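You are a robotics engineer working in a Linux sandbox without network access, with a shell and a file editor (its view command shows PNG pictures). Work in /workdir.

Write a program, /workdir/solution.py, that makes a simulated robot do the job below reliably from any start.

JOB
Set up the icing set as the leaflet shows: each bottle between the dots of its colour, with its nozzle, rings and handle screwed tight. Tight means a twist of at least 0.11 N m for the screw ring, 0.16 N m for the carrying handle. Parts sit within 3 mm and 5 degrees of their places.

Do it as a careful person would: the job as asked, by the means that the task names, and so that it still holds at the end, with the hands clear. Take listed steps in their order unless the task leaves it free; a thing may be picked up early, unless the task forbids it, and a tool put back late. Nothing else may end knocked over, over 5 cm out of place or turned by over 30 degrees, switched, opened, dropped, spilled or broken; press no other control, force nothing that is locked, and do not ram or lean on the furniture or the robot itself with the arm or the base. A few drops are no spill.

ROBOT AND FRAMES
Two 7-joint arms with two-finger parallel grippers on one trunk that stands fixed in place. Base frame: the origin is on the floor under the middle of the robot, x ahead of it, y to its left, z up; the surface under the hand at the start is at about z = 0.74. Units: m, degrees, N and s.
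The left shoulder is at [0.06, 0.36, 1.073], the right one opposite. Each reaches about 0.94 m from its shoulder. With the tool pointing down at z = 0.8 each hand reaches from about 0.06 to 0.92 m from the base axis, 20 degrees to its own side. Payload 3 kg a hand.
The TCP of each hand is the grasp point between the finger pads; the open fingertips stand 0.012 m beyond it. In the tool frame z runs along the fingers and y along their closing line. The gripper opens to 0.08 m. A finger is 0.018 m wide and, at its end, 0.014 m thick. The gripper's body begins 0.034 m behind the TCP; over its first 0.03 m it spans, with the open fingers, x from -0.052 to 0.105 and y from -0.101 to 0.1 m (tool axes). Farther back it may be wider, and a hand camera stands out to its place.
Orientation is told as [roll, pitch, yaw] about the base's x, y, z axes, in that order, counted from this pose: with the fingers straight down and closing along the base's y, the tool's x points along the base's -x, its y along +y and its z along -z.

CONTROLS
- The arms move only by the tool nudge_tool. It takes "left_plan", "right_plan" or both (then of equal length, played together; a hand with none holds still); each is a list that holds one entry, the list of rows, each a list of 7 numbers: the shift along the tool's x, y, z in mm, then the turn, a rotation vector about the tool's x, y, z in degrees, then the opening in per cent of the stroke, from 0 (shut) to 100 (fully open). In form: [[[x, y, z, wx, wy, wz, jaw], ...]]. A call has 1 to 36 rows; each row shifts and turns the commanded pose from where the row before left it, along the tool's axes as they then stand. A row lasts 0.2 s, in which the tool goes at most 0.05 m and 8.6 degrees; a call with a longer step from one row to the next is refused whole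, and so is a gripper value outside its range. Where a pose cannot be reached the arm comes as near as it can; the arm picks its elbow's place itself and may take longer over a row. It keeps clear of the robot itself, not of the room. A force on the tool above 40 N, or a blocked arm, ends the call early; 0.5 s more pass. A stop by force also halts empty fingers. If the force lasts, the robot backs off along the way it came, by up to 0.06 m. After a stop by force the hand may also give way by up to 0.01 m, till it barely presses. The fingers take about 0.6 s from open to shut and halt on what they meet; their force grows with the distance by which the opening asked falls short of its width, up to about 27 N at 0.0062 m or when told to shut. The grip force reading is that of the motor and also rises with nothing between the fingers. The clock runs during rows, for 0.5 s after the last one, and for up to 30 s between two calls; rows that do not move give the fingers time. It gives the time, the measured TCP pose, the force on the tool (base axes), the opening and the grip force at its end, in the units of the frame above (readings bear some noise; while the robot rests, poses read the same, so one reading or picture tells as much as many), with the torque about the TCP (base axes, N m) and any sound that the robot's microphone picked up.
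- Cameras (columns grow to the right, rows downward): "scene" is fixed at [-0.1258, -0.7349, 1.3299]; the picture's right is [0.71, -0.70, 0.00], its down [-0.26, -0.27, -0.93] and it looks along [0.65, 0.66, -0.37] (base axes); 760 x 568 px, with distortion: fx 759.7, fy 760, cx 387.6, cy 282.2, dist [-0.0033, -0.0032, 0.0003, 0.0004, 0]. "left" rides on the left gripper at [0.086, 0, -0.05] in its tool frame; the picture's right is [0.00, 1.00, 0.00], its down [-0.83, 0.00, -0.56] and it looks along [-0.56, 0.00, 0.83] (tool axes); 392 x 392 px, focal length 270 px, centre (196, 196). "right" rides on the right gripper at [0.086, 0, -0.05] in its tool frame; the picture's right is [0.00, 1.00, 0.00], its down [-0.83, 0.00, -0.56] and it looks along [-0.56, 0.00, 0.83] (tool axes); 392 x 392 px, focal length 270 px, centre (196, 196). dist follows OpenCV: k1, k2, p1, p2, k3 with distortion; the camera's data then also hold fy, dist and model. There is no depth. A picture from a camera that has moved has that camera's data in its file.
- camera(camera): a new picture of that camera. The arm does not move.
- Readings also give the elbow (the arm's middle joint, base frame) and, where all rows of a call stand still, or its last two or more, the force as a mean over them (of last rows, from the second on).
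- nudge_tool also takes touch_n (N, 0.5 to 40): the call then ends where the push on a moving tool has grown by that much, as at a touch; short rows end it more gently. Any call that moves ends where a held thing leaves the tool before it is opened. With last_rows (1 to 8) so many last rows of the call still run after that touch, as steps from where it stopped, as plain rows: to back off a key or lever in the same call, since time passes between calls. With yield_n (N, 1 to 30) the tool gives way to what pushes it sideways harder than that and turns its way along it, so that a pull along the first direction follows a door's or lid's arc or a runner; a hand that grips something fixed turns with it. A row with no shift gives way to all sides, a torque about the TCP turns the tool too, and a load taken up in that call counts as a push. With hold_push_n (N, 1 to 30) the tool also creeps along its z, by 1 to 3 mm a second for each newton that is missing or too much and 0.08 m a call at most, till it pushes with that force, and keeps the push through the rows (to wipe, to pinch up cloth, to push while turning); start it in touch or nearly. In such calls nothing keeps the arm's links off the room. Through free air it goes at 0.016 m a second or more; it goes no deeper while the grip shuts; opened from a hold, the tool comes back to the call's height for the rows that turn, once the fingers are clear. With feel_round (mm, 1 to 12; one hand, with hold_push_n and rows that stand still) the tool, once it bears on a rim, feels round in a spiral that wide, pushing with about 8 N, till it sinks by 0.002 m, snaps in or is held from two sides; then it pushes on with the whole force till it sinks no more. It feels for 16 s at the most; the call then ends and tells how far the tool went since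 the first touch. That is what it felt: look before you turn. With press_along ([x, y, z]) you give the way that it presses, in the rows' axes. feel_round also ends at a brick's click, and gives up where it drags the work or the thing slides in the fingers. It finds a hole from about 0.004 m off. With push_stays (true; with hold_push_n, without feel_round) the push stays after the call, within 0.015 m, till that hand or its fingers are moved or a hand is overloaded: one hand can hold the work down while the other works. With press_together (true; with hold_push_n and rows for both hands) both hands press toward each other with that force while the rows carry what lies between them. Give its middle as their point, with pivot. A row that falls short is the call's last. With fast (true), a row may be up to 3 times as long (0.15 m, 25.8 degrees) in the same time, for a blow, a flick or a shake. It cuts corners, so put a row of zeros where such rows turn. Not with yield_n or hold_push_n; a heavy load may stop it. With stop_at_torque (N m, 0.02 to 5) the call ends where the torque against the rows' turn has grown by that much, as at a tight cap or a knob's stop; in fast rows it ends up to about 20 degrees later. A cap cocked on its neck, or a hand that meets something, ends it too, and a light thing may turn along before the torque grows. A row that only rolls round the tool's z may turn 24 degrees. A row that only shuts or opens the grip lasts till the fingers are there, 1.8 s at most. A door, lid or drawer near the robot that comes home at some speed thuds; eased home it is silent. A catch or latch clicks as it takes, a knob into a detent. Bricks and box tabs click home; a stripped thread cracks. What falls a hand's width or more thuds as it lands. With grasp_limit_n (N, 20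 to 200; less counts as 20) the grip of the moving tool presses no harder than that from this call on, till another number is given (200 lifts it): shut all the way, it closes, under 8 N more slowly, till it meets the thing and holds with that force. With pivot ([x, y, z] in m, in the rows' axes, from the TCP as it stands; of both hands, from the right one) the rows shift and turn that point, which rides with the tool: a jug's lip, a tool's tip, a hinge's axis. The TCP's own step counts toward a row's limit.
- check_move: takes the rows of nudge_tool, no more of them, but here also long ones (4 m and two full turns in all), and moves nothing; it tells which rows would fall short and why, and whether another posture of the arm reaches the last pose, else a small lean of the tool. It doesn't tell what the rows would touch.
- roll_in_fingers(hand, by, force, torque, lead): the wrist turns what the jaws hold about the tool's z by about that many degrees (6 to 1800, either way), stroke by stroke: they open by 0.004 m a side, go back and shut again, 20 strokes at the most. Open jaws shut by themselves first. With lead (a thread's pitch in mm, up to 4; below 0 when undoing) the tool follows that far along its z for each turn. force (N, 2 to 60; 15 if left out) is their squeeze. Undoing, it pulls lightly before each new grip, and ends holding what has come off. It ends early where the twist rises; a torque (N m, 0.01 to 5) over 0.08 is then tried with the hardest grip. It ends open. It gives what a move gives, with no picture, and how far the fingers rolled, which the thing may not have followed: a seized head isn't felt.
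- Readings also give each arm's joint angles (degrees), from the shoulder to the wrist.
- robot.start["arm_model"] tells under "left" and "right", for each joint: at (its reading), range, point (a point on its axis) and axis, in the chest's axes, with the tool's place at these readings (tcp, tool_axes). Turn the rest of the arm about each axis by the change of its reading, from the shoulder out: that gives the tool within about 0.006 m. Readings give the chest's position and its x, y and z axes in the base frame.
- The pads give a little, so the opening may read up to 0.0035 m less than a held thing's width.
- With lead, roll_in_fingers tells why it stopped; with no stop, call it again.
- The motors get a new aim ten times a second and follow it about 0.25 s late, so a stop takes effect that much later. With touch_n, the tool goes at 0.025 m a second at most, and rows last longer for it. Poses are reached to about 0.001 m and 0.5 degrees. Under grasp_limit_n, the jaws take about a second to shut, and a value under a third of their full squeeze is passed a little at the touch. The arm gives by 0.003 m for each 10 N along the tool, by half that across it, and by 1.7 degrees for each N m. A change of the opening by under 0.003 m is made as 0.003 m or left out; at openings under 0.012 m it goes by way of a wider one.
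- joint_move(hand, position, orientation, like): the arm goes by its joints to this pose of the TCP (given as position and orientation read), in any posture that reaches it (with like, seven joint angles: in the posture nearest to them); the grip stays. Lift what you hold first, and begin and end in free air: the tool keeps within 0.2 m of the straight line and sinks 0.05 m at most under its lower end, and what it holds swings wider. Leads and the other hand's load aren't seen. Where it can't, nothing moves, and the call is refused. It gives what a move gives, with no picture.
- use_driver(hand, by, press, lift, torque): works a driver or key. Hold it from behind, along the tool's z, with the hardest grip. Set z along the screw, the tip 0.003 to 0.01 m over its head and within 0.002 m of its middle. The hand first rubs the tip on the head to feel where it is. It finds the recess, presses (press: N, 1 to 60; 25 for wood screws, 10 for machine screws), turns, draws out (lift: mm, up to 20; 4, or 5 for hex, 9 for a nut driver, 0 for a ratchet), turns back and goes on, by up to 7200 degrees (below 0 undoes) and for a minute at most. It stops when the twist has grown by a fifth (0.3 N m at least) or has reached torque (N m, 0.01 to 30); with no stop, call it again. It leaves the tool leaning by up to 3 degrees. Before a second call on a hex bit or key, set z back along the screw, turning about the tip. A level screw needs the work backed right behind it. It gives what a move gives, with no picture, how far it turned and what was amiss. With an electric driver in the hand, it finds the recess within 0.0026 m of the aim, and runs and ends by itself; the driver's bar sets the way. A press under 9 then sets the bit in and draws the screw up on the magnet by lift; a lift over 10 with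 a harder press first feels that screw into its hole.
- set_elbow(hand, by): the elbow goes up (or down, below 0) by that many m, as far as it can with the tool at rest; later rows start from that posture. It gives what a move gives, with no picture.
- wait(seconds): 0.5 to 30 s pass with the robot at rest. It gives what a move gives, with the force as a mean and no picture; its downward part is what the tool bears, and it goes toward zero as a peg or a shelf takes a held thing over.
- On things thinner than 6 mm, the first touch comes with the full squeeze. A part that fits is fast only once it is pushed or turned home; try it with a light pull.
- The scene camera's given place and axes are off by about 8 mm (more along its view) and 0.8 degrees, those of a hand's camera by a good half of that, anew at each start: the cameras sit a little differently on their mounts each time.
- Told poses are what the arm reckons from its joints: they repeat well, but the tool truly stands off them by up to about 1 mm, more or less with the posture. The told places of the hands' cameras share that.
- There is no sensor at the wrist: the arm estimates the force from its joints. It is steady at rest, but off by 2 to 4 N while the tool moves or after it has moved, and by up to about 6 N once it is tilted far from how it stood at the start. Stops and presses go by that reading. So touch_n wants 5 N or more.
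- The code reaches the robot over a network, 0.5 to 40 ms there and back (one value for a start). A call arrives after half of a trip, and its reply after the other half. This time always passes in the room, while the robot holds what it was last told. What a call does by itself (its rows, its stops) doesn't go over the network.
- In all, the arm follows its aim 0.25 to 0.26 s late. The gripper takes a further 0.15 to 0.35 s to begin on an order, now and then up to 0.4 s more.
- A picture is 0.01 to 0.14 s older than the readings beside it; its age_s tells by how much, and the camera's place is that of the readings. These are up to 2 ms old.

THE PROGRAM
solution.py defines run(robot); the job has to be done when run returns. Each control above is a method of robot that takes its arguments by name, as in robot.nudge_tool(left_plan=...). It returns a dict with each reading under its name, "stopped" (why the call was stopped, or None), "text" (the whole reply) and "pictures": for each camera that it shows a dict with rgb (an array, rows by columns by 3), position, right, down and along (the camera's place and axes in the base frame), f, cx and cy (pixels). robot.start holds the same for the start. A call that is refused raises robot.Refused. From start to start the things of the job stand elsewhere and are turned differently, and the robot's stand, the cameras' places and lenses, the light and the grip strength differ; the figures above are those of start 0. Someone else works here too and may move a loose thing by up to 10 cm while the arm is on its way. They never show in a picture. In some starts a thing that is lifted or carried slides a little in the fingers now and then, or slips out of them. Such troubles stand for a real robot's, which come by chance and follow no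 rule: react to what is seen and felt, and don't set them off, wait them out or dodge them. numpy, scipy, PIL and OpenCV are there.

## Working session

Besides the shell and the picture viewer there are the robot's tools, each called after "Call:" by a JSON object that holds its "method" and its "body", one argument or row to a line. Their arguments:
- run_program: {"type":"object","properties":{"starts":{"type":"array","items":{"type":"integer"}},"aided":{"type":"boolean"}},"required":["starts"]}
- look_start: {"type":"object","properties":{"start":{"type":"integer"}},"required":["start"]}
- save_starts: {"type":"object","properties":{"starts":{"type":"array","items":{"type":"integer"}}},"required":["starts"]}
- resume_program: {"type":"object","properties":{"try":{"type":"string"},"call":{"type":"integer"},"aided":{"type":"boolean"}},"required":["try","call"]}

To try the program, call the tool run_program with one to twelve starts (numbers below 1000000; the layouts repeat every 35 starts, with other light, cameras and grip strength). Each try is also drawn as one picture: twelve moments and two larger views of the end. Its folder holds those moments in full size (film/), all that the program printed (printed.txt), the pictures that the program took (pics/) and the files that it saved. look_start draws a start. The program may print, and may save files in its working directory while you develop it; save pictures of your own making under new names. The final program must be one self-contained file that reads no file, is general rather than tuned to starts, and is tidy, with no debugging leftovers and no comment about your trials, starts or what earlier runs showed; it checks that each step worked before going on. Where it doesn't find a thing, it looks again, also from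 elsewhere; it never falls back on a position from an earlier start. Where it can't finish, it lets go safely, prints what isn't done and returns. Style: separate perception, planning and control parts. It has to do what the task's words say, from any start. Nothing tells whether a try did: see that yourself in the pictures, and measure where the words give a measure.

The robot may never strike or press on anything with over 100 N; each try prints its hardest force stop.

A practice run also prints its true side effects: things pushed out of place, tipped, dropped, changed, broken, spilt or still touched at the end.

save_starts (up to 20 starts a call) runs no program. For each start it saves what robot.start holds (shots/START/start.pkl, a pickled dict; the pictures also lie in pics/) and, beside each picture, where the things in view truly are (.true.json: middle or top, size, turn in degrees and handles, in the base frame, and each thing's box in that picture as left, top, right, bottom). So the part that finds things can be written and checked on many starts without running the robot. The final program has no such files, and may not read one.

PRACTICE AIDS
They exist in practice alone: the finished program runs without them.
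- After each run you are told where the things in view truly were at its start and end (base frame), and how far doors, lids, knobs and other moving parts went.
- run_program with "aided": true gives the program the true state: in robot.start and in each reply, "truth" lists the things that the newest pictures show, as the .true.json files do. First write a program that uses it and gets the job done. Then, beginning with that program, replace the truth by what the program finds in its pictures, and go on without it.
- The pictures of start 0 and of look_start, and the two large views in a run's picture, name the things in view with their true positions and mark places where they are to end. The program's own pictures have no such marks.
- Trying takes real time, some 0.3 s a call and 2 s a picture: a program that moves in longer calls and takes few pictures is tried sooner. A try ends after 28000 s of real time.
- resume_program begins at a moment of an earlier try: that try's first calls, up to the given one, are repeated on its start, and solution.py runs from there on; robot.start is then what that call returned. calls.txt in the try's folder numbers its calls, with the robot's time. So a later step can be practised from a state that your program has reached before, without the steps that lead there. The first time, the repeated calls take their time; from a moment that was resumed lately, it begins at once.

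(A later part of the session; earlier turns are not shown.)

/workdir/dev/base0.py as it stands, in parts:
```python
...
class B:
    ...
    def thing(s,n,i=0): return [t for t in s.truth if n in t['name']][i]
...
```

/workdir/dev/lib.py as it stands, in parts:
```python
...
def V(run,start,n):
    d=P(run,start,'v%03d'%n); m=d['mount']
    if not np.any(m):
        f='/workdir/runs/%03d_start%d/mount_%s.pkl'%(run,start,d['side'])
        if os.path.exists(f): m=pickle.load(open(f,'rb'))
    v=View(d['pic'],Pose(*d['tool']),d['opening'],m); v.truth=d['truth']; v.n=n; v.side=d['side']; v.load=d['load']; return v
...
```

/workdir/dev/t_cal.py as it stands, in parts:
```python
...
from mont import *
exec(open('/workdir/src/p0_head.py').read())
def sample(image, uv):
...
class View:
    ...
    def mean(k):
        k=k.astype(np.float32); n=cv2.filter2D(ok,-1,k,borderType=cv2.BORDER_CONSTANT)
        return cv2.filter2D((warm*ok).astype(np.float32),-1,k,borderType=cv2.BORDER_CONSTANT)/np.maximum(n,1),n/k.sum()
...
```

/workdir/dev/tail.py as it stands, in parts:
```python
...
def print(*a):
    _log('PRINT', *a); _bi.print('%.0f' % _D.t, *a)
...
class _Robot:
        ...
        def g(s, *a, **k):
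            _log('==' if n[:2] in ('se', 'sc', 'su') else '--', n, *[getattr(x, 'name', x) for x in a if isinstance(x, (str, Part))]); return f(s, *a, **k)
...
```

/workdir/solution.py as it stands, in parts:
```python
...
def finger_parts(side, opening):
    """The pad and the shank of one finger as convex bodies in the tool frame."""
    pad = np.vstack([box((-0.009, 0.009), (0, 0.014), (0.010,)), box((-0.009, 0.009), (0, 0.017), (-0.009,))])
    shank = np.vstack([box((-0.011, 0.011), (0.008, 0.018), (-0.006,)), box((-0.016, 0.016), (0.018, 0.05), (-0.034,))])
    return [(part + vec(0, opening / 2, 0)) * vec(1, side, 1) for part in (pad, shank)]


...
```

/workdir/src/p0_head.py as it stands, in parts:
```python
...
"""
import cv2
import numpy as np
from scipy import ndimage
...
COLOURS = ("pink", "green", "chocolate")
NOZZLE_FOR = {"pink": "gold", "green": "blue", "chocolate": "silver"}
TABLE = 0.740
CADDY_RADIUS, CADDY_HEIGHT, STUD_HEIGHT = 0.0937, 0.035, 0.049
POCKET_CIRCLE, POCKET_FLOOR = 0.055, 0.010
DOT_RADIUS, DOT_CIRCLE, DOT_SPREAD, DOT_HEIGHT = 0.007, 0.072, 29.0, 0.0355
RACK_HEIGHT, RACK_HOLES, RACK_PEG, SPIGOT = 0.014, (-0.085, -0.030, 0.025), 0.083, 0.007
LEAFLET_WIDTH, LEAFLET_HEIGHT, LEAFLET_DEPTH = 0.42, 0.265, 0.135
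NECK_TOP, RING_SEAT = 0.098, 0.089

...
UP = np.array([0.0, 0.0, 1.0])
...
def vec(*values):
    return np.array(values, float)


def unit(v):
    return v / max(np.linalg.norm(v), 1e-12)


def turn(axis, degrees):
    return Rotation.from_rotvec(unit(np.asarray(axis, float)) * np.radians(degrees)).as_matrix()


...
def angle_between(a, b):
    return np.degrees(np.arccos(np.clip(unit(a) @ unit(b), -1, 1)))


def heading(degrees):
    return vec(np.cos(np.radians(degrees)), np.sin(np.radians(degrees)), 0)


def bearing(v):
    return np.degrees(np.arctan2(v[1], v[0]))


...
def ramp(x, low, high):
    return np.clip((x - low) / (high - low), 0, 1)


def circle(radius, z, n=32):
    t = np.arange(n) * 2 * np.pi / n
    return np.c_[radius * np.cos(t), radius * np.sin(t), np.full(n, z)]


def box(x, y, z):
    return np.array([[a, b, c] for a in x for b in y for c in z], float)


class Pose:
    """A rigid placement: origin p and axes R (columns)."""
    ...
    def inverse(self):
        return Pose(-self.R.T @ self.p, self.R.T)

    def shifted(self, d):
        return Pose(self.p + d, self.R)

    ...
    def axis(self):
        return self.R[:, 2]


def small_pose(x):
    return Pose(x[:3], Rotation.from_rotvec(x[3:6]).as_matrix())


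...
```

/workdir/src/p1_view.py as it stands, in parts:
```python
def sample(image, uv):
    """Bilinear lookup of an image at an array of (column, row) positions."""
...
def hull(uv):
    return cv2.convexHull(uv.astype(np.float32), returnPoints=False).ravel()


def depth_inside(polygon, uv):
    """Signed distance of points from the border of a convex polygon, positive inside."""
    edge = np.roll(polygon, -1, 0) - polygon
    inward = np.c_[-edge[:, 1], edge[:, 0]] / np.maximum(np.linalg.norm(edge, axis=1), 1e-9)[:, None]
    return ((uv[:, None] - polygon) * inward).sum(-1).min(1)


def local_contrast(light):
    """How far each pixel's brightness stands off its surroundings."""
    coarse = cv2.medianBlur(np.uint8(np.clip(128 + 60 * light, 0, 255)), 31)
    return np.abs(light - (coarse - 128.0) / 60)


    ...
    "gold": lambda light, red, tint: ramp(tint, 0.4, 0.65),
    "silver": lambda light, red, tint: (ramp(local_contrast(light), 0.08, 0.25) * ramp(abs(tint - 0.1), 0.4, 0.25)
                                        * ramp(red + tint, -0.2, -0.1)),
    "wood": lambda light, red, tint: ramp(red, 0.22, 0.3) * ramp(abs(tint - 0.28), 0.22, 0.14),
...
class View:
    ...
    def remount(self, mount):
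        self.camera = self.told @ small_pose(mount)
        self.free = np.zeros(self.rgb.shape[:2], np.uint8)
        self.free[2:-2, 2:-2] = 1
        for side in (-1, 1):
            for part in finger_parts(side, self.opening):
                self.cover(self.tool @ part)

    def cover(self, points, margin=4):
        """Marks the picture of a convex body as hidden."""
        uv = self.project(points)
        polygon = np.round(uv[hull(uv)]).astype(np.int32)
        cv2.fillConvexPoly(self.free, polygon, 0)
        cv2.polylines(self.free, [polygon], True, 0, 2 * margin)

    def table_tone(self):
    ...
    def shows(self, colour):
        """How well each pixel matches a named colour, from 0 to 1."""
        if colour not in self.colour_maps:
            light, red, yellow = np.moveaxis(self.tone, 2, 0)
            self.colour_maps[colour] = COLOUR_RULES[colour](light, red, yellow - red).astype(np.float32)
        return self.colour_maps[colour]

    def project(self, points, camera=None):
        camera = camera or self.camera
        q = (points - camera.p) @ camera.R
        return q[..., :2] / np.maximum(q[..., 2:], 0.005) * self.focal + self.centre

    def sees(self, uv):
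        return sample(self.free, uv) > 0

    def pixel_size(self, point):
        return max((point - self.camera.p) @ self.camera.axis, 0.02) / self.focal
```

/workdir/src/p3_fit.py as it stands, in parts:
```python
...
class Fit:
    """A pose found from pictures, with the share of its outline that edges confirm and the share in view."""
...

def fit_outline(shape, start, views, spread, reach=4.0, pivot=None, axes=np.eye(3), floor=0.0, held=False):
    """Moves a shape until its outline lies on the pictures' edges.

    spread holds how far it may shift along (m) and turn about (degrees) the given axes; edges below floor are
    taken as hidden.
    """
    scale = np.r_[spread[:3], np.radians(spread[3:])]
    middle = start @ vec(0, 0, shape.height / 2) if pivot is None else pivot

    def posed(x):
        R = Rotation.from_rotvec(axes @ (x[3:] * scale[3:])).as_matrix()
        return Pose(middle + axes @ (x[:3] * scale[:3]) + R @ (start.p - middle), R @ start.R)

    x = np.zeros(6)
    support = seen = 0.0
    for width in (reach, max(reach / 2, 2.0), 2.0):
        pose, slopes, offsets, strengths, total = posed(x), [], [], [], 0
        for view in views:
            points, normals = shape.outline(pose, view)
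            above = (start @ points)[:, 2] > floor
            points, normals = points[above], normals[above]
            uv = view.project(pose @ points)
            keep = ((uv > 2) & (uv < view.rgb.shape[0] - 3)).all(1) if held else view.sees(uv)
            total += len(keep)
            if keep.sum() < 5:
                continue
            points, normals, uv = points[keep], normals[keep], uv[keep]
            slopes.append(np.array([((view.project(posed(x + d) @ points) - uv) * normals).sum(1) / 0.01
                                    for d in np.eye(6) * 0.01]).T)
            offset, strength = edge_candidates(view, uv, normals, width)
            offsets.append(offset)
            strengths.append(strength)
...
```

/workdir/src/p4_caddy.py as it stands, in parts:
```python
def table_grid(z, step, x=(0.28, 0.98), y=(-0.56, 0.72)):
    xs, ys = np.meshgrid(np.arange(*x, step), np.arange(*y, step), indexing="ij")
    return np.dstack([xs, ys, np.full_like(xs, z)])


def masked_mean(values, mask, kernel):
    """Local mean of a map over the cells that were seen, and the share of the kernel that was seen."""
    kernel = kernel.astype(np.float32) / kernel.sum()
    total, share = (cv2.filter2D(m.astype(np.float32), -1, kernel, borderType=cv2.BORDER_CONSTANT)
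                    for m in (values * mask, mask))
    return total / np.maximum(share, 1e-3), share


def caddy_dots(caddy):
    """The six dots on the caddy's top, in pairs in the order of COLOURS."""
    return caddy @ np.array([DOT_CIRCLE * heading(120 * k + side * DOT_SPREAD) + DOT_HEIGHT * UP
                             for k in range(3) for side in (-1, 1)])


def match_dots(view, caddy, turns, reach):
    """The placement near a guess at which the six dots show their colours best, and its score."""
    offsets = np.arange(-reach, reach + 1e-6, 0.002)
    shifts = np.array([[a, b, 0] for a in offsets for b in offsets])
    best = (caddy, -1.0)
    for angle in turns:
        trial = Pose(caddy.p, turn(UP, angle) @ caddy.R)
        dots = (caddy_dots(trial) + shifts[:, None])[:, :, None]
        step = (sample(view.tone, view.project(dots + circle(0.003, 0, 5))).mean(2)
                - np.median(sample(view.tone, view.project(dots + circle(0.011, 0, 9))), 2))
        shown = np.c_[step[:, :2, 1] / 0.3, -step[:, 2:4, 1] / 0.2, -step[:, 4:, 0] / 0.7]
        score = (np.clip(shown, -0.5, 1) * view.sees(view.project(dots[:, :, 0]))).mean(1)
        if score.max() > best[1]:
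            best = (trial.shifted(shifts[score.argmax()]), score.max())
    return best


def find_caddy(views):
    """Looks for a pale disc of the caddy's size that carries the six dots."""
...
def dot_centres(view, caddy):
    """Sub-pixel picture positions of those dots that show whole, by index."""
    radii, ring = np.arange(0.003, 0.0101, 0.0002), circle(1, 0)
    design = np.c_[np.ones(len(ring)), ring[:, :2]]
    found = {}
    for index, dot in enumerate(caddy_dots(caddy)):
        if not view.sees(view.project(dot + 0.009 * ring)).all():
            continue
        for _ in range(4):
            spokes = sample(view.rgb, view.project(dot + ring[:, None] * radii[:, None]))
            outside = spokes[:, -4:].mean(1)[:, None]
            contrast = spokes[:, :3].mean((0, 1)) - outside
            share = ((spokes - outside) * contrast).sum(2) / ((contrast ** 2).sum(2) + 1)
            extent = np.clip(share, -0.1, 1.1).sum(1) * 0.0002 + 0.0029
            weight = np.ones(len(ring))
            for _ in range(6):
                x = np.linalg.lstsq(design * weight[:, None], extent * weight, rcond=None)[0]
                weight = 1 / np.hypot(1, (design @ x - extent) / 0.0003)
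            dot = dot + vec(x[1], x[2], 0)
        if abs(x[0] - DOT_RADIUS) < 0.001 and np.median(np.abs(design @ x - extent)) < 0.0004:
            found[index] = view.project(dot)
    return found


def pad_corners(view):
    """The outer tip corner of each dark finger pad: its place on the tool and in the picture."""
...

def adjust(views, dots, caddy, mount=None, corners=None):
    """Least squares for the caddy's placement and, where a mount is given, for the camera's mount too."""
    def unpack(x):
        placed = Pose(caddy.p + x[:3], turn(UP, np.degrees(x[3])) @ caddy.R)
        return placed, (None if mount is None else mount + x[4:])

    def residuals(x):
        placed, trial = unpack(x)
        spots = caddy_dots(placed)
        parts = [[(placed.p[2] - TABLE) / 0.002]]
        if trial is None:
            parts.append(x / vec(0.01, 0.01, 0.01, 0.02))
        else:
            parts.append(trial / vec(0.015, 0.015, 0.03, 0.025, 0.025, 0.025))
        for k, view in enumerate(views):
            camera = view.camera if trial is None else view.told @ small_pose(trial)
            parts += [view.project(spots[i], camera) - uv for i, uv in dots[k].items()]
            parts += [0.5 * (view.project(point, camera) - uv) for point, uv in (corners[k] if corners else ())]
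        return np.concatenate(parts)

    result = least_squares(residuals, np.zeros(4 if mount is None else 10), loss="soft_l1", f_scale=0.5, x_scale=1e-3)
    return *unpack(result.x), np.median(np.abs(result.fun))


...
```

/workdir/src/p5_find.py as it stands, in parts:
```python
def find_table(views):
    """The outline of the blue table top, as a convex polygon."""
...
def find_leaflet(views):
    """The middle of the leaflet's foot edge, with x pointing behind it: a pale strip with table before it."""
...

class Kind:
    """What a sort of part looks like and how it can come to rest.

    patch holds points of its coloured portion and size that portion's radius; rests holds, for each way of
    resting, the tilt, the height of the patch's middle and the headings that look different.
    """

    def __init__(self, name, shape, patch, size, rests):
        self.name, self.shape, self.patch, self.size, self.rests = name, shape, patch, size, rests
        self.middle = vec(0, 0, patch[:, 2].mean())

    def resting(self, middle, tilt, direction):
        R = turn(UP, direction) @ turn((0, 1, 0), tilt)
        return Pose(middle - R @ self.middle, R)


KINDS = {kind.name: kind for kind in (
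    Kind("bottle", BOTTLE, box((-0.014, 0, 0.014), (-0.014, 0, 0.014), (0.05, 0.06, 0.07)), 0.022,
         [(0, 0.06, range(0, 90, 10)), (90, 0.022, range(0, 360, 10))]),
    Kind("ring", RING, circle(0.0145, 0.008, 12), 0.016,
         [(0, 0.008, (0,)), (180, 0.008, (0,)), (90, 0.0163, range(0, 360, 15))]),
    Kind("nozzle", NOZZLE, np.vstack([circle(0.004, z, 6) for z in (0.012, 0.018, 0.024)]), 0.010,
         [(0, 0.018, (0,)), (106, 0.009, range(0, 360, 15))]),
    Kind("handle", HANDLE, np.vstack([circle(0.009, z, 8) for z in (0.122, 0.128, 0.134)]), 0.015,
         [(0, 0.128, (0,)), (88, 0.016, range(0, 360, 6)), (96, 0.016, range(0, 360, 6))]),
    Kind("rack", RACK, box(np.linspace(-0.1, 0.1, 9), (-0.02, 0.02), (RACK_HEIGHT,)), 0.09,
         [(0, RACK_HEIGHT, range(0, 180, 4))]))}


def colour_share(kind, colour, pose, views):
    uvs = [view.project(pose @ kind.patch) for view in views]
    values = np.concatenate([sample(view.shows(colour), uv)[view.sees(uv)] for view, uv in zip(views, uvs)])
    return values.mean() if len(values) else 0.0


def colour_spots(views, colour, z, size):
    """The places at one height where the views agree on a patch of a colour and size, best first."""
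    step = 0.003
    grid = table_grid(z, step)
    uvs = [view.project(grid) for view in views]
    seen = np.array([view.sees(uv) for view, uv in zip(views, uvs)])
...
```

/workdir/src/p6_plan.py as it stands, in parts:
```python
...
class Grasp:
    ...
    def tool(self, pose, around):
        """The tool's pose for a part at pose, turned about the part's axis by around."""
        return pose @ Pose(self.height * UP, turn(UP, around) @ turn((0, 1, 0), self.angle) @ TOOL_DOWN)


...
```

View /workdir/view/a.png

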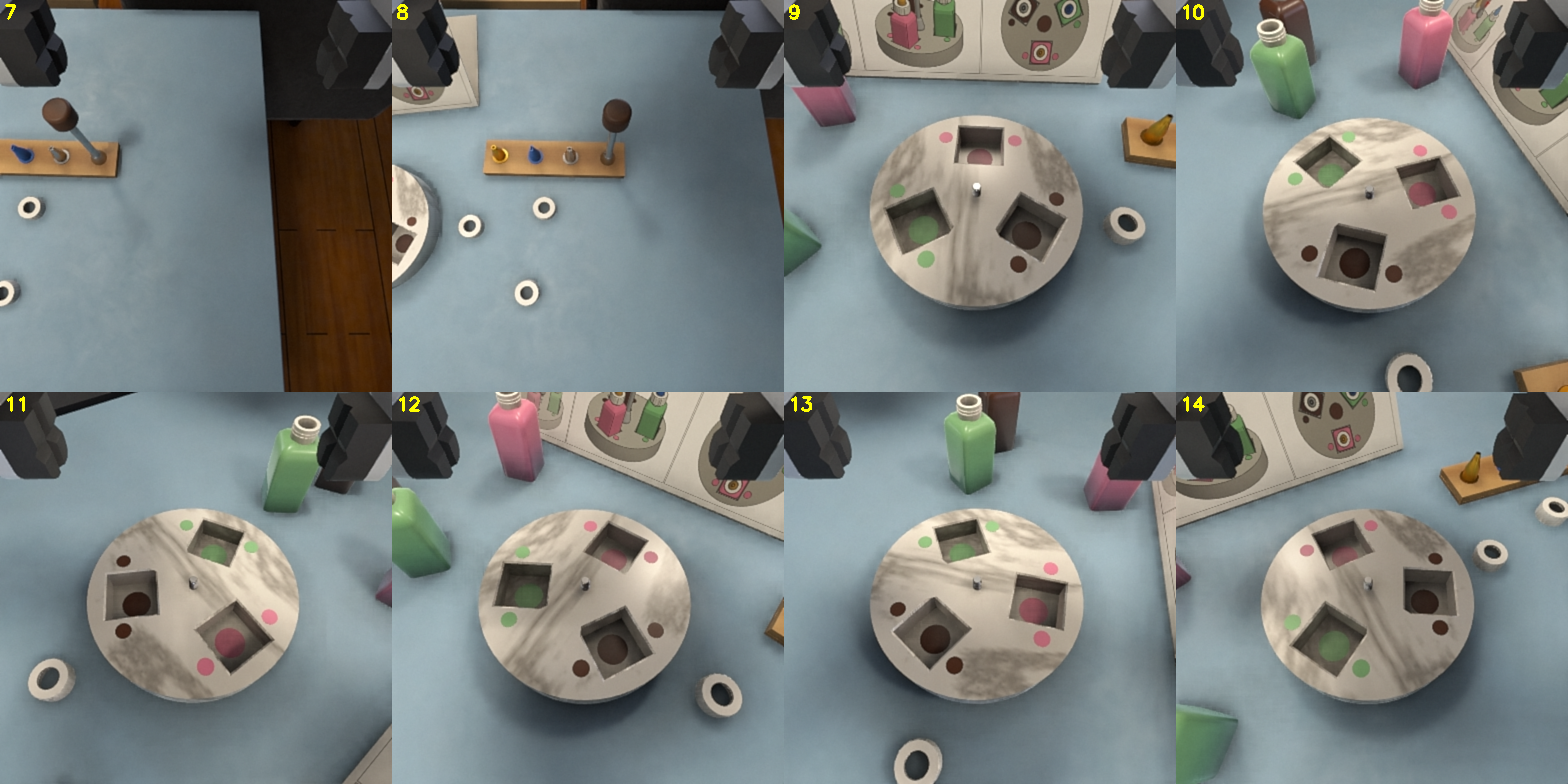

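```bash
cd /workdir && cp -r src src_v1 && python - <<'EOF'
import re
def sub(f,a,b,n=1):
    s=open(f).read(); assert a in s,(f,a); open(f,'w').write(s.replace(a,b) if n==0 else s.replace(a,b,n))
f='src/p0_head.py'
sub(f,'CADDY_RADIUS, CADDY_HEIGHT, STUD_HEIGHT = 0.0937, 0.035, 0.049\nPOCKET_CIRCLE, POCKET_FLOOR = 0.055, 0.010','CADDY_RADIUS, CADDY_HEIGHT = 0.095, 0.035\nPOCKET_CIRCLE, POCKET_FLOOR, POCKET_HALF = 0.055, 0.010, 0.023')
sub(f,'import cv2\n','import itertools\n\nimport cv2\n')
f='src/p1_view.py'
sub(f,'''    "silver": lambda light, red, tint: (ramp(local_contrast(light), 0.08, 0.25) * ramp(abs(tint - 0.1), 0.4, 0.25)
                                        * ramp(red + tint, -0.2, -0.1)),''','''    "silver": lambda light, red, tint: np.maximum(
        ramp(local_contrast(light), 0.08, 0.25) * ramp(abs(tint - 0.1), 0.4, 0.25) * ramp(red + tint, -0.2, -0.1),
        0.6 * ramp(abs(red - 0.25), 0.2, 0.1) * ramp(abs(tint - 0.05), 0.18, 0.1) * ramp(light, -0.1, -0.3)),''')
sub(f,'''        self.free = np.zeros(self.rgb.shape[:2], np.uint8)
        self.free[2:-2, 2:-2] = 1
        for side in (-1, 1):
            for part in finger_parts(side, self.opening):
                self.cover(self.tool @ part)

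    def cover(self, points, margin=4):
        """Marks the picture of a convex body as hidden."""
        uv = self.project(points)
        polygon = np.round(uv[hull(uv)]).astype(np.int32)
        cv2.fillConvexPoly(self.free, polygon, 0)
        cv2.polylines(self.free, [polygon], True, 0, 2 * margin)
''','''        self.free = np.zeros(self.rgb.shape[:2], np.uint8)
        self.free[2:-2, 2:-2] = 1
        for body in finger_bodies(-1, self.opening) + finger_bodies(1, self.opening):
            uv = self.project(self.tool @ body)
            polygon = np.round(uv[hull(uv)]).astype(np.int32)
            cv2.fillConvexPoly(self.free, polygon, 0)
            cv2.polylines(self.free, [polygon], True, 0, 8)
''')
sub(f,'''    def pixel_size(self, point):''','''    def in_sight(self, points, blockers=()):
        """Which points lie in the picture, behind neither the fingers nor any of some (shape, pose) pairs."""
        visible = self.sees(self.project(points))
        for shape, pose in blockers:
            if visible.any():
                back = pose.inverse()
                visible[visible] = ~shape.hides(back @ self.camera.p, back @ points[visible])
        return visible

    def pixel_size(self, point):''')
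EOF
cat > src/p2_shapes.py <<'EOF'


def finger_bodies(side, opening):
    """The pad and the shank of one finger as convex bodies in the tool frame."""
    pad = np.vstack([box((-0.009, 0.009), (0, 0.014), (0.010,)), box((-0.009, 0.009), (0, 0.017), (-0.009,))])
    shank = np.vstack([box((-0.011, 0.011), (0.008, 0.018), (-0.006,)), box((-0.016, 0.016), (0.018, 0.05), (-0.034,))])
    return [(body + vec(0, opening / 2, 0)) * vec(1, side, 1) for body in (pad, shank)]


def rounded_square(half, corner, z):
    t = np.radians([0, 30, 60, 90])
    arc = np.c_[half - corner + corner * np.cos(t), half - corner + corner * np.sin(t), np.full(4, z)]
    return np.vstack([arc @ turn(UP, 90 * k).T for k in range(4)])


def revolved(*profile):
    """A convex body of revolution from (height, radius) pairs in millimetres."""
    return np.vstack([circle(r / 1000, z / 1000) for z, r in profile])


def skin_of(body, planes, step):
    """Points spread over the surface of a convex body."""
    axes = [np.linspace(a, b, int((b - a) / step) + 2) for a, b in zip(body.min(0), body.max(0))]
    points = np.stack(np.meshgrid(*axes), -1).reshape(-1, 3)
    beyond = points @ planes[:, :3].T + planes[:, 3]
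    depth, face = beyond.max(1), beyond.argmax(1)
    return (points - depth[:, None] * planes[face, :3])[np.abs(depth) < step / 2]


class Shape:
    """Convex bodies stacked along z, each with a material, and flat rims (body, loop, facing up or down)."""

    def __init__(self, bodies, materials, rims=(), step=0.004):
        self.bodies, self.materials, self.rims = bodies, materials, rims
        self.points = np.vstack(bodies)
        self.height = self.points[:, 2].max()
        self.middle = vec(0, 0, self.height / 2)
        self.radius = np.linalg.norm(self.points - self.middle, axis=1).max()
        self.planes = [np.unique(ConvexHull(body).equations.round(6), axis=0) for body in bodies]
        self.boxes = np.array([(body.min(0), body.max(0)) for body in bodies])
        self.skin = np.vstack([skin_of(body, planes, step) for body, planes in zip(bodies, self.planes)])

    def hides(self, eye, points, margin=0.0012):
        """Which sight lines from an eye to some points pass through the shape; all in the shape's frame."""
        rays = points - eye
        share = np.clip(rays @ (self.middle - eye) / (rays * rays).sum(1), 0, 1)
        near = np.linalg.norm(eye + share[:, None] * rays - self.middle, axis=1) < self.radius + margin
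        hidden = np.zeros(len(points), bool)
        for planes in self.planes if near.any() else ():
            first, last = (p @ planes[:, :3].T + planes[:, 3] - margin for p in (eye, points[near]))
            crossing = first / (first - last + 1e-12)
            enter = np.where(first > 0, np.where(last > 0, 2, crossing), 0).max(1)
            leave = np.where((first <= 0) & (last > 0), crossing, 1).min(1)
            hidden[near] |= enter < leave
        return hidden

    def outline(self, pose, view, spacing=2.0):
        """Points of the visible edges in the shape's frame, with their normals in the picture."""
        eye = (pose.inverse() @ view.camera.p)[2]
        loops = [(k, body[hull(view.project(pose @ body))]) for k, body in enumerate(self.bodies)]
        polygons = [view.project(pose @ loop) for _, loop in loops]
        loops += [(k, rim) for k, rim, facing in self.rims if (eye - rim[0, 2]) * facing > 0]
        points, normals = [], []
        for k, loop in loops:
            loop = np.vstack([loop, loop[:1]])
            uv = view.project(pose @ loop)
            edge = np.diff(uv, axis=0)
            length = np.r_[0, np.cumsum(np.linalg.norm(edge, axis=1) + 1e-9)]
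            at = np.linspace(0, length[-1], int(np.clip(length[-1] / spacing, 8, 150)), endpoint=False)
            i = np.searchsorted(length, at, side="right") - 1
            share = ((at - length[i]) / (length[i + 1] - length[i]))[:, None]
            spot = loop[i] + share * (loop[i + 1] - loop[i])
            spot_uv = view.project(pose @ spot)
            keep = np.ones(len(spot), bool)
            for j, polygon in enumerate(polygons):
                in_front = eye > self.boxes[j, 0, 2] if j > k else eye < self.boxes[j, 1, 2]
                if j != k and (in_front or self.materials[j] == self.materials[k]):
                    keep &= depth_inside(polygon, spot_uv) < (0.3 if in_front else 0.8)
            points.append(spot[keep])
            normals.append((edge[i][:, ::-1] * vec(1, -1) / (length[i + 1] - length[i])[:, None])[keep])
        return np.vstack(points), np.vstack(normals)


# The caddy's pockets and dots in its own frame, in the order of COLOURS, two dots to a pocket.
POCKETS = [Pose(POCKET_CIRCLE * heading(120 * k) + POCKET_FLOOR * UP, turn(UP, 120 * k)) for k in range(3)]
DOTS = np.array([DOT_CIRCLE * heading(120 * k + side * DOT_SPREAD) + DOT_HEIGHT * UP
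                 for k in range(3) for side in (-1, 1)])

BOTTLE = Shape(
    [np.vstack([rounded_square(0.0217, 0.005, 0.0005), rounded_square(0.0217, 0.005, 0.0727),
                rounded_square(0.020, 0.005, 0.0788), rounded_square(0.0138, 0.008, 0.085)]),
     revolved((85, 12.45), (98.2, 12.45))],
    ["body", "white"], [(1, revolved((98.2, 8.9)), 1), (1, revolved((98.2, 12.45)), 1)])
RING = Shape([revolved((0, 16.3), (16, 16.3))], ["white"],
             [(0, revolved((16, 9.05)), 1), (0, revolved((16, 16.3)), 1),
              (0, revolved((0, 13.2)), -1), (0, revolved((0, 16.3)), -1)])
NOZZLE = Shape([revolved((0, 8), (7, 8)), revolved((7, 12), (9, 12)), revolved((9, 8.4), (19.5, 8.4), (40.8, 3))],
               ["body"] * 3)
HANDLE = Shape([revolved((0, 12), (4, 12), (20, 7.5), (24, 5)), revolved((24, 5), (112, 5)),
                revolved((112, 7), (118, 16.1), (137, 16.1), (140, 13.2))], ["steel", "steel", "wood"])
RACK = Shape([box((-0.110, 0.110), (-0.028, 0.028), (0, RACK_HEIGHT))], ["wood"], step=0.006)
CADDY = Shape([np.vstack([circle(CADDY_RADIUS, z, 64) for z in (0, CADDY_HEIGHT)]), revolved((35, 4), (49, 4))],
              ["marble", "steel"],
              [(0, dot + circle(DOT_RADIUS, 0), 1) for dot in DOTS]
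              + [(0, pocket @ rounded_square(POCKET_HALF, 0.0002, CADDY_HEIGHT - POCKET_FLOOR), 1) for pocket in POCKETS],
              step=0.008)
EOF
python - <<'EOF'
def sub(f,a,b,n=1):
    s=open(f).read(); assert a in s,(f,a); open(f,'w').write(s.replace(a,b) if n==0 else s.replace(a,b,n))
f='/workdir/src/p3_fit.py'
sub(f,'pivot=None, axes=np.eye(3), floor=0.0, held=False):','pivot=None, axes=np.eye(3), blockers=(), held=False):')
sub(f,'''    spread holds how far it may shift along (m) and turn about (degrees) the given axes; edges below floor are
    taken as hidden.
''','''    spread holds how far it may shift along (m) and turn about (degrees) the given axes; edges behind the
    blockers are left out.
''')
sub(f,'start @ vec(0, 0, shape.height / 2) if','start @ shape.middle if')
sub(f,'''            above = (start @ points)[:, 2] > floor
            points, normals = points[above], normals[above]
            uv = view.project(pose @ points)
            keep = ((uv > 2) & (uv < view.rgb.shape[0] - 3)).all(1) if held else view.sees(uv)
''','''            uv = view.project(pose @ points)
            keep = ((uv > 2) & (uv < len(view.rgb) - 3)).all(1) if held else view.in_sight(pose @ points, blockers)
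''')
f='/workdir/src/p4_caddy.py'
sub(f,'''def caddy_dots(caddy):
    """The six dots on the caddy's top, in pairs in the order of COLOURS."""
    return caddy @ np.array([DOT_CIRCLE * heading(120 * k + side * DOT_SPREAD) + DOT_HEIGHT * UP
                             for k in range(3) for side in (-1, 1)])


''','')
sub(f,'(caddy_dots(trial) + shifts','(trial @ DOTS + shifts')
sub(f,'enumerate(caddy_dots(caddy))','enumerate(caddy @ DOTS)')
s=open(f).read(); s=s[:s.index('def adjust(')]+'''def adjust(views, dots, corners, caddy, mount):
    """Least squares for the caddy's placement and the camera's mount, from dots and pad corners."""
    def unpack(x):
        return Pose(caddy.p + x[:3], turn(UP, np.degrees(x[3])) @ caddy.R), mount + x[4:]

    def residuals(x):
        placed, trial = unpack(x)
        parts = [[(placed.p[2] - TABLE) / 0.002], trial / vec(0.015, 0.015, 0.03, 0.025, 0.025, 0.025)]
        for view, found, tips in zip(views, dots, corners):
            camera = view.told @ small_pose(trial)
            parts += [view.project(placed @ DOTS[i], camera) - uv for i, uv in found.items()]
            parts += [0.5 * (view.project(point, camera) - uv) for point, uv in tips]
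        return np.concatenate(parts)

    result = least_squares(residuals, np.zeros(10), loss="soft_l1", f_scale=0.5, x_scale=1e-3)
    return *unpack(result.x), np.median(np.abs(result.fun))


def calibrate(views, caddy):
    """Finds how the camera sits on its hand from several views of the caddy and of the finger pads."""
    matches = [match_dots(view, caddy, (-3, 0, 3), 0.026) for view in views]
    dots = [dot_centres(view, match) if score > 0.4 else {} for view, (match, score) in zip(views, matches)]
    corners, mount, error = [[] for _ in views], np.zeros(6), np.inf
    for _ in range(3):
        if sum(len(found) for found in dots) < 5:
            return None
        caddy, mount, error = adjust(views, dots, corners, caddy, mount)
        for view in views:
            view.remount(mount)
        dots, corners = [dot_centres(view, caddy) for view in views], [pad_corners(view) for view in views]
    return (mount, caddy) if error < 0.6 and sum(len(found) >= 4 for found in dots) >= 3 else None
'''
open(f,'w').write(s)
f='/workdir/src/p5_find.py'
s=open(f).read(); s=s[:s.index('class Kind:')]+'''class Kind:
    """What a sort of part looks like and how it can come to rest.

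    patch holds points of its coloured portion and size that portion's radius; rests holds, for each way of
    resting, the tilt, the height of the patch's middle and the headings that look different. Upright comes first.
    """

    def __init__(self, name, shape, patch, size, rests):
        self.name, self.shape, self.patch, self.size, self.rests = name, shape, patch, size, rests
        self.middle = vec(0, 0, patch[:, 2].mean())

    def resting(self, middle, tilt, direction):
        R = turn(UP, direction) @ turn((0, 1, 0), tilt)
        return Pose(middle - R @ self.middle, R)


KINDS = {kind.name: kind for kind in (
    Kind("bottle", BOTTLE, box((-0.014, 0, 0.014), (-0.014, 0, 0.014), (0.05, 0.06, 0.07)), 0.022,
         [(0, 0.06, range(0, 90, 10)), (90, 0.022, range(0, 360, 10))]),
    Kind("ring", RING, circle(0.0145, 0.008, 12), 0.016,
         [(0, 0.008, (0,)), (180, 0.008, (0,)), (90, 0.0163, range(0, 360, 15))]),
    Kind("nozzle", NOZZLE, np.vstack([circle(0.004, z, 6) for z in (0.012, 0.018, 0.024)]), 0.010,
         [(0, 0.018, (0,)), (106, 0.009, range(0, 360, 15))]),
    Kind("handle", HANDLE, np.vstack([circle(0.009, z, 8) for z in (0.122, 0.128, 0.134)]), 0.015,
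         [(0, 0.128, (0,)), (88, 0.016, range(0, 360, 6)), (96, 0.016, range(0, 360, 6))]),
    Kind("rack", RACK, box(np.linspace(-0.1, 0.1, 9), (-0.02, 0.02), (RACK_HEIGHT,)), 0.09,
         [(0, RACK_HEIGHT, range(0, 180, 4))]))}


def colour_spots(views, colour, z, size):
    """The places at one height where the views agree on a patch of a colour and size, best first."""
    step = 0.003
    grid = table_grid(z, step)
    uvs = [view.project(grid) for view in views]
    seen = np.array([view.sees(uv) for view, uv in zip(views, uvs)])
    shown = np.array([sample(view.shows(colour), uv) for view, uv in zip(views, uvs)])
    agreed = ((shown * seen).sum(0) / np.maximum(seen.sum(0), 1)) ** 2
    n = int(size / step) + 1
    radius = np.hypot(*np.mgrid[-2 * n:2 * n + 1, -2 * n:2 * n + 1]) * step / size
    inner, share = masked_mean(agreed, seen.any(0), radius <= 1)
    outer, _ = masked_mean(agreed, seen.any(0), (radius > 1.4) & (radius < 2))
    score = cv2.GaussianBlur((inner - 0.8 * outer) * ramp(share, 0.2, 0.6), (0, 0), 1.0)
    peaks = (score == ndimage.maximum_filter(score, 2 * n + 1)) & (score > 0.05)
    return grid[peaks][np.argsort(-score[peaks])]


def slide_outline(shape, pose, views, reach):
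    """Slides a shape level with the table to where its outline runs best along the pictures' edges."""
    step = max(1.2 * min(view.pixel_size(pose.p) for view in views), reach / 12)
    offsets = np.arange(-(reach // step), reach // step + 1) * step
    shifts = box(offsets, offsets, (0,))
    total, count = np.zeros(len(shifts)), 30
    for view in views:
        points, normals = shape.outline(pose, view, 3.0)
        keep = view.in_sight(pose @ points)
        if keep.any():
            nx, ny = normals[keep].T
            grain = sample(view.grain, view.project(pose @ points[keep] + shifts[:, None]))
            total += grain[..., 0] @ (nx * nx - ny * ny) + grain[..., 1] @ (2 * nx * ny)
            count += keep.sum()
    return total.max() / count, pose.shifted(shifts[total.argmax()])


def is_upright(pose):
    return pose.axis[2] > 0.97


def share_in_sight(shape, pose, view, blockers=()):
    return view.in_sight(pose @ shape.skin[::7], blockers).mean()


def best_views(shape, pose, views, blockers, count=3):
    """The few views that show a thing at a pose most fully and closely."""
    rated = [(share_in_sight(shape, pose, view, blockers), view) for view in views]
    rated.sort(key=lambda r: -r[0] ** 3 / r[1].pixel_size(pose.p))
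    return [view for share, view in rated if share > 0.2][:count]


def fit_held(part, grip, view):
    """Fits a part in the fingers, allowing for a slide downward or along the fingers."""
    guess = view.tool @ grip
    sag = unit(-UP + view.tool.R[:, 1] * view.tool.R[2, 1])
    fits = [fit_outline(part.shape, guess.shifted(sag * slide), [view], vec(0.001, 0.0006, 0.0015, 0.4, 1.5, 0.7),
                        7.0, view.tool.p, view.tool.R, held=True) for slide in (0, 0.004, 0.008)]
    return max(zip(fits, (0.03, 0, 0)), key=lambda f: f[0].support + f[1])[0]


class Part:
    """One loose thing. pose is None while its place is unknown; seated is set once it is on the caddy."""

    def __init__(self, kind, colour):
        self.kind, self.shape, self.colour = KINDS[kind], KINDS[kind].shape, colour
        self.name = f"{colour} {kind}" if kind in ("bottle", "nozzle") else kind
        self.pose, self.seated = None, False

    @property
    def middle(self):
        return self.pose @ self.kind.middle


class Scene:
    """Where everything is believed to be."""

    FOUND, CERTAIN = 0.5, 0.76

    def __init__(self):
        self.caddy = self.leaflet = self.table = None
        self.rack, self.handle = Part("rack", "wood"), Part("handle", "chocolate")
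        self.bottles = {colour: Part("bottle", colour) for colour in COLOURS}
        self.nozzles = {colour: Part("nozzle", NOZZLE_FOR[colour]) for colour in COLOURS}
        self.rings = [Part("ring", "white") for _ in COLOURS]
        self.parts = [*self.bottles.values(), self.handle, *self.rings, *self.nozzles.values()]

    def others(self, part):
        return [other for other in self.parts if other is not part and other.pose is not None]

    def solids(self, without=None):
        """All known things but one, as (shape, pose) pairs."""
        things = [(part.shape, part.pose) for part in self.parts + [self.rack] if part is not without]
        return [(shape, pose) for shape, pose in things + [(CADDY, self.caddy)] if pose is not None]

    def pocket(self, colour):
        return self.caddy @ POCKETS[COLOURS.index(colour)]

    def on_neck(self, colour, height):
        return Pose(self.bottles[colour].pose @ (height * UP))

    def on_stud(self, height):
        return Pose(self.caddy @ ((CADDY_HEIGHT + height) * UP))

    def on_table(self, point, margin=0.0):
        behind, aside, _ = self.leaflet.inverse() @ point
        hidden = behind > -margin and abs(aside) < LEAFLET_WIDTH / 2 + margin
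        return not hidden and depth_inside(self.table, point[None, :2])[0] > margin

    def floor_under(self, point):
        """The height above the table of the surface that a thing at this point would rest on."""
        if np.linalg.norm((point - self.caddy.p)[:2]) < CADDY_RADIUS:
            return CADDY_HEIGHT
        if self.rack.pose is not None and (np.abs(self.rack.pose.inverse() @ point) < (0.110, 0.028, 1)).all():
            return RACK_HEIGHT
        return 0.0

    def sockets(self, part):
        """The poses in which the rack, the caddy or a bottle holds a part; the rack may stand either way round."""
        necks = [colour for colour, bottle in self.bottles.items() if bottle.seated]
        rack = [] if self.rack.pose is None else [self.rack.pose @ Pose(0 * UP, turn(UP, a)) for a in (0, 180)]
        return {"rack": [],
                "bottle": [self.pocket(colour) for colour in COLOURS],
                "ring": [self.on_neck(colour, RING_START) for colour in necks],
                "nozzle": [Pose(way @ vec(x, 0, RACK_HEIGHT - SPIGOT)) for x in RACK_HOLES for way in rack]
                + [self.on_neck(colour, NECK_TOP - SPIGOT) for colour in necks],
                "handle": [Pose(way @ vec(RACK_PEG, 0, RACK_HEIGHT)) for way in rack] + [self.on_stud(HANDLE_START)]
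                }[part.kind.name]

    def refit(self, part, pose, views, height_slack=0.0007):
        """Fits a part near a pose; the support counts for less the less of it shows."""
        blockers = self.solids(part)
        views = best_views(part.shape, pose, views, blockers)
        if not views:
            return Fit(pose, 0.0, 0.0)
        if abs(pose.axis[2]) > 0.995:
            spread, axes = vec(0.003, 0.003, height_slack, 0.3, 0.3, 5), np.eye(3)
        else:
            spread, axes = vec(0.003, 0.003, 0.004, 0.1, 4, 5), turn(UP, bearing(pose.axis))
        reach = np.clip(0.003 / min(view.pixel_size(pose.p) for view in views), 3, 7)
        fit = fit_outline(part.shape, pose, views, spread, reach, axes=axes, blockers=blockers)
        fit.support *= ramp(fit.seen, 0.1, 0.4)
        return fit

    def colour_share(self, part, pose, views):
        patch, blockers = pose @ part.kind.patch, self.solids(part)
        values = np.concatenate([sample(view.shows(part.colour), view.project(patch))[view.in_sight(patch, blockers)]
                                 for view in views])
        return values.mean() if len(values) else 0.0

    def guesses(self, part, views, floor, rest):
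        """For each patch of a part's colour on a floor, the poses in which it might rest there."""
        tilt, height, directions = rest
        for spot in colour_spots(views, part.colour, TABLE + floor + height, part.kind.size)[:40]:
            if part is self.rack or any(self.floor_under(spot + d) == floor for d in circle(0.012, 0, 6)):
                yield [part.kind.resting(spot, tilt, direction) for direction in directions]

    def candidates(self, part, views, near=None):
        """Fits of a part in some views, best first. Odd ways of resting are tried only if the usual ones fail."""
        kind, blockers = part.kind, self.solids(part)

        def possible(pose):
            point = pose @ kind.middle
            return (self.on_table(point) and (near is None or np.linalg.norm((point - near)[:2]) < 0.2)
                    and any(view.in_sight(pose @ kind.patch, blockers).mean() > 0.4 for view in views))

        def fits_for(trials, reach, bonus=0.0):
            slid = []
            for poses in trials:
                seeing = best_views(kind.shape, poses[0], views, blockers)
                slid += [max((slide_outline(kind.shape, pose, seeing, reach) for pose in poses),
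                             key=lambda s: s[0])] if seeing else []
            fits = [self.refit(part, pose, views) for _, pose in sorted(slid, key=lambda s: -s[0])[:6]]
            for fit in fits:
                fit.support = (fit.support + bonus) * ramp(self.colour_share(part, fit.pose, views), 0.03, 0.3)
            return [fit for fit in fits if possible(fit.pose)]

        fits = fits_for([[pose] for pose in self.sockets(part) if possible(pose)], 0.004, 0.05)
        for floor in (0.0,) if part is self.rack else (0.0, RACK_HEIGHT, CADDY_HEIGHT):
            if max([fit.support for fit in fits], default=0) > self.CERTAIN:
                break
            for rest in kind.rests:
                trials = itertools.islice((g for g in self.guesses(part, views, floor, rest) if possible(g[0])), 4)
                fits += fits_for(trials, min(0.6 * kind.size + 0.002, 0.02))
                if kind.name != "ring" and max([fit.support for fit in fits], default=0) > self.CERTAIN:
                    break
        return sorted(fits, key=lambda fit: -fit.support)

    def find(self, part, views, near=None, least=FOUND):
        """Searches some views for a part and notes its pose if it is there."""
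        fits = self.candidates(part, views, near) if views else []
        if fits and fits[0].support > least:
            part.pose = fits[0].pose
            return True
        return False

    def confirm(self, part, views):
        """Measures a part anew where it is believed to be; False if it isn't seen there."""
        fit = self.refit(part, part.pose, views)
        if fit.support > self.FOUND:
            part.pose = fit.pose
        return fit.support > self.FOUND

    def confirm_caddy(self, views):
        """Measures the caddy anew where it is believed to be; False if it isn't seen there."""
        fit = fit_outline(CADDY, self.caddy, views, vec(0.002, 0.002, 0.0007, 0.05, 0.05, 0.5), 5.0,
                          blockers=self.solids()[:-1])
        if fit.support > 0.45 and fit.seen > 0.15:
            self.move_caddy(fit.pose)
            return True
        return False

    def move_caddy(self, pose):
        """Notes a new placement of the caddy, which takes along all that is seated on it."""
        for part in self.parts:
            if part.seated:
                part.pose = pose @ self.caddy.inverse() @ part.pose
        self.caddy = pose

    def read(self, views):
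        """Finds the rack and every loose part whose place is unknown."""
        for part in [self.rack] + self.parts:
            if part.pose is None:
                self.find(part, views)
'''
open(f,'w').write(s)
sub('/workdir/src/p0_head.py','NECK_TOP, RING_SEAT = 0.098, 0.089','NECK_TOP, RING_START, RING_SEAT, HANDLE_START = 0.098, 0.097, 0.089, 0.005')
EOF
cd dev && cat > t_read.py <<'EOF'
from lib import *
import time
def cmp(v,part,pose):
    key={'ring':'screw','handle':'handle','rack':'rack'}.get(part.kind.name,part.colour)
    m=pose@vec(0,0,{'ring':.007,'rack':.013}.get(part.kind.name,part.shape.height/2))
    c=[t for t in v if key in t['name']]
    t=min(c,key=lambda t:np.linalg.norm(m-t['centre'])); return np.round((m-t['centre'])*1e3,1),round(angle_between(pose.axis,UP)),t['tilt']
def scene_from(run,st,ns):
    vs=[V(run,st,n) for n in ns]; S=Scene(); S.caddy=find_caddy(vs[:3]); S.confirm_caddy(vs[3:6]); S.table=find_table(vs); S.leaflet=find_leaflet(vs)
    T=[t for v in vs for t in v.truth]; return S,vs,T
if __name__=='__main__':
  for st,ns in ((1,range(1,12)),(2,range(1,12))):
    S,vs,T=scene_from(12,st,ns); print(S.caddy.p)
    for part in [S.rack]+S.parts:
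        t0=time.time(); F=S.candidates(part,vs); part.pose=F[0].pose
        print(part.name,'%.1fs'%(time.time()-t0),[(round(f.support,2),)+cmp(T,part,f.pose) for f in F[:2]])
EOF
python t_read.py
```

```text
[0.56677207 0.21503469 0.74100519]
rack 1.5s [(np.float64(0.67), array([ 1.6, -1.1,  1.1]), 0, 0), (np.float64(0.12), array([278.2,  39.8,  -0. ]), 0, 0)]
pink bottle 0.7s [(np.float64(0.87), array([ 0.6, -0.3,  0.8]), 0, 0), (np.float64(0.03), array([ -51.3, -180.8,   11.1]), 0, 0)]
green bottle 0.7s [(np.float64(0.82), array([ 0.7, -0. ,  1. ]), 0, 0), (np.float64(0.05), array([  29.8, -121.7,   11.7]), 0, 0)]
chocolate bottle 6.5s [(np.float64(0.75), array([ 0.1, -0.4,  0.3]), 0, 0), (np.float64(0.35), array([  6.4,  45.3, -30.5]), 90, 0)]
handle 0.2s [(np.float64(0.84), array([ 0.2, -0.7,  0.8]), 0, 0), (np.float64(0.0), array([  2. , 166.7,   0.9]), 0, 0)]
ring 2.0s [(np.float64(0.91), array([ 0.7, -0.1,  0.6]), 0, 0), (np.float64(0.9), array([ 0.5, -0.9,  0.6]), 0, 0)]
ring 1.9s [(np.float64(0.9), array([ 0.5, -0.9,  0.6]), 0, 0), (np.float64(0.86), array([-0.3,  0.3, -0. ]), 0, 0)]
ring 1.8s [(np.float64(0.86), array([-0.3,  0.3, -0. ]), 0, 0), (np.float64(0.82), array([393.3, 465.1,   8.1]), 91, 0)]
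gold nozzle 0.3s [(np.float64(0.89), array([ 1.1, -0.6,  1.5]), 0, 0), (np.float64(0.0), array([ -0. , -55.8,   1.6]), 0, 0)]
blue nozzle 0.3s [(np.float64(1.0), array([ 1. , -0.8,  1.6]), 0, 0), (np.float64(1.0), array([ 1. , -0.8,  1.6]), 0, 0)]
silver nozzle 0.4s [(np.float64(0.91), array([ 1.2, -0.8,  1.5]), 0, 0), (np.float64(0.91), array([ 1.2, -0.8,  1.5]), 0, 0)]
[0.59846589 0.04811207 0.74074179]
rack 1.8s [(np.float64(0.71), array([1.9, 0. , 0.4]), 0, 0), (np.float64(0.27), array([ 2.929e+02,  9.900e+00, -1.000e-01]), 0, 0)]
pink bottle 0.7s [(np.float64(0.91), array([0.4, 0. , 0.2]), 0, 0), (np.float64(0.05), array([-110. , -191.9,   10.5]), 0, 0)]
green bottle 0.7s [(np.float64(0.88), array([0.9, 0.1, 1. ]), 0, 0), (np.float64(0.03), array([ 142.6, -194.7,   10.5]), 0, 0)]
chocolate bottle 0.8s [(np.float64(0.85), array([0.5, 0.4, 0.2]), 0, 0), (np.float64(0.15), array([  -3.2, -234.6,   11.7]), 0, 0)]
handle 15.5s [(np.float64(0.76), array([ 0.3, -0.1,  0.2]), 0, 0), (np.float64(0.71), array([ 0.4, -0.1, -0. ]), 0, 0)]
ring 2.2s [(np.float64(0.92), array([-0.1,  0.1,  0.5]), 0, 0), (np.float64(0.9), array([ 1.6,  0.5, -0.1]), 0, 0)]
ring 2.2s [(np.float64(0.9), array([ 1.6,  0.5, -0.1]), 0, 0), (np.float64(0.89), array([0.4, 0.6, 0.9]), 0, 0)]
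ring 2.3s [(np.float64(0.89), array([0.4, 0.6, 0.9]), 0, 0), (np.float64(0.64), array([0.4, 0.6, 2.9]), 180, 0)]
gold nozzle 0.3s [(np.float64(0.83), array([-0.2,  0. ,  1.2]), 0, 0), (np.float64(0.0), array([  2.8, -55.6,   1.1]), 0, 0)]
blue nozzle 0.3s [(np.float64(0.85), array([ 0.8, -0.6,  1.1]), 0, 0), (np.float64(0.85), array([ 0.8, -0.6,  1. ]), 0, 0)]
silver nozzle 0.4s [(np.float64(0.79), array([1.1, 0.4, 1. ]), 0, 0), (np.float64(0.78), array([1.1, 0.3, 1. ]), 0, 0)]
```

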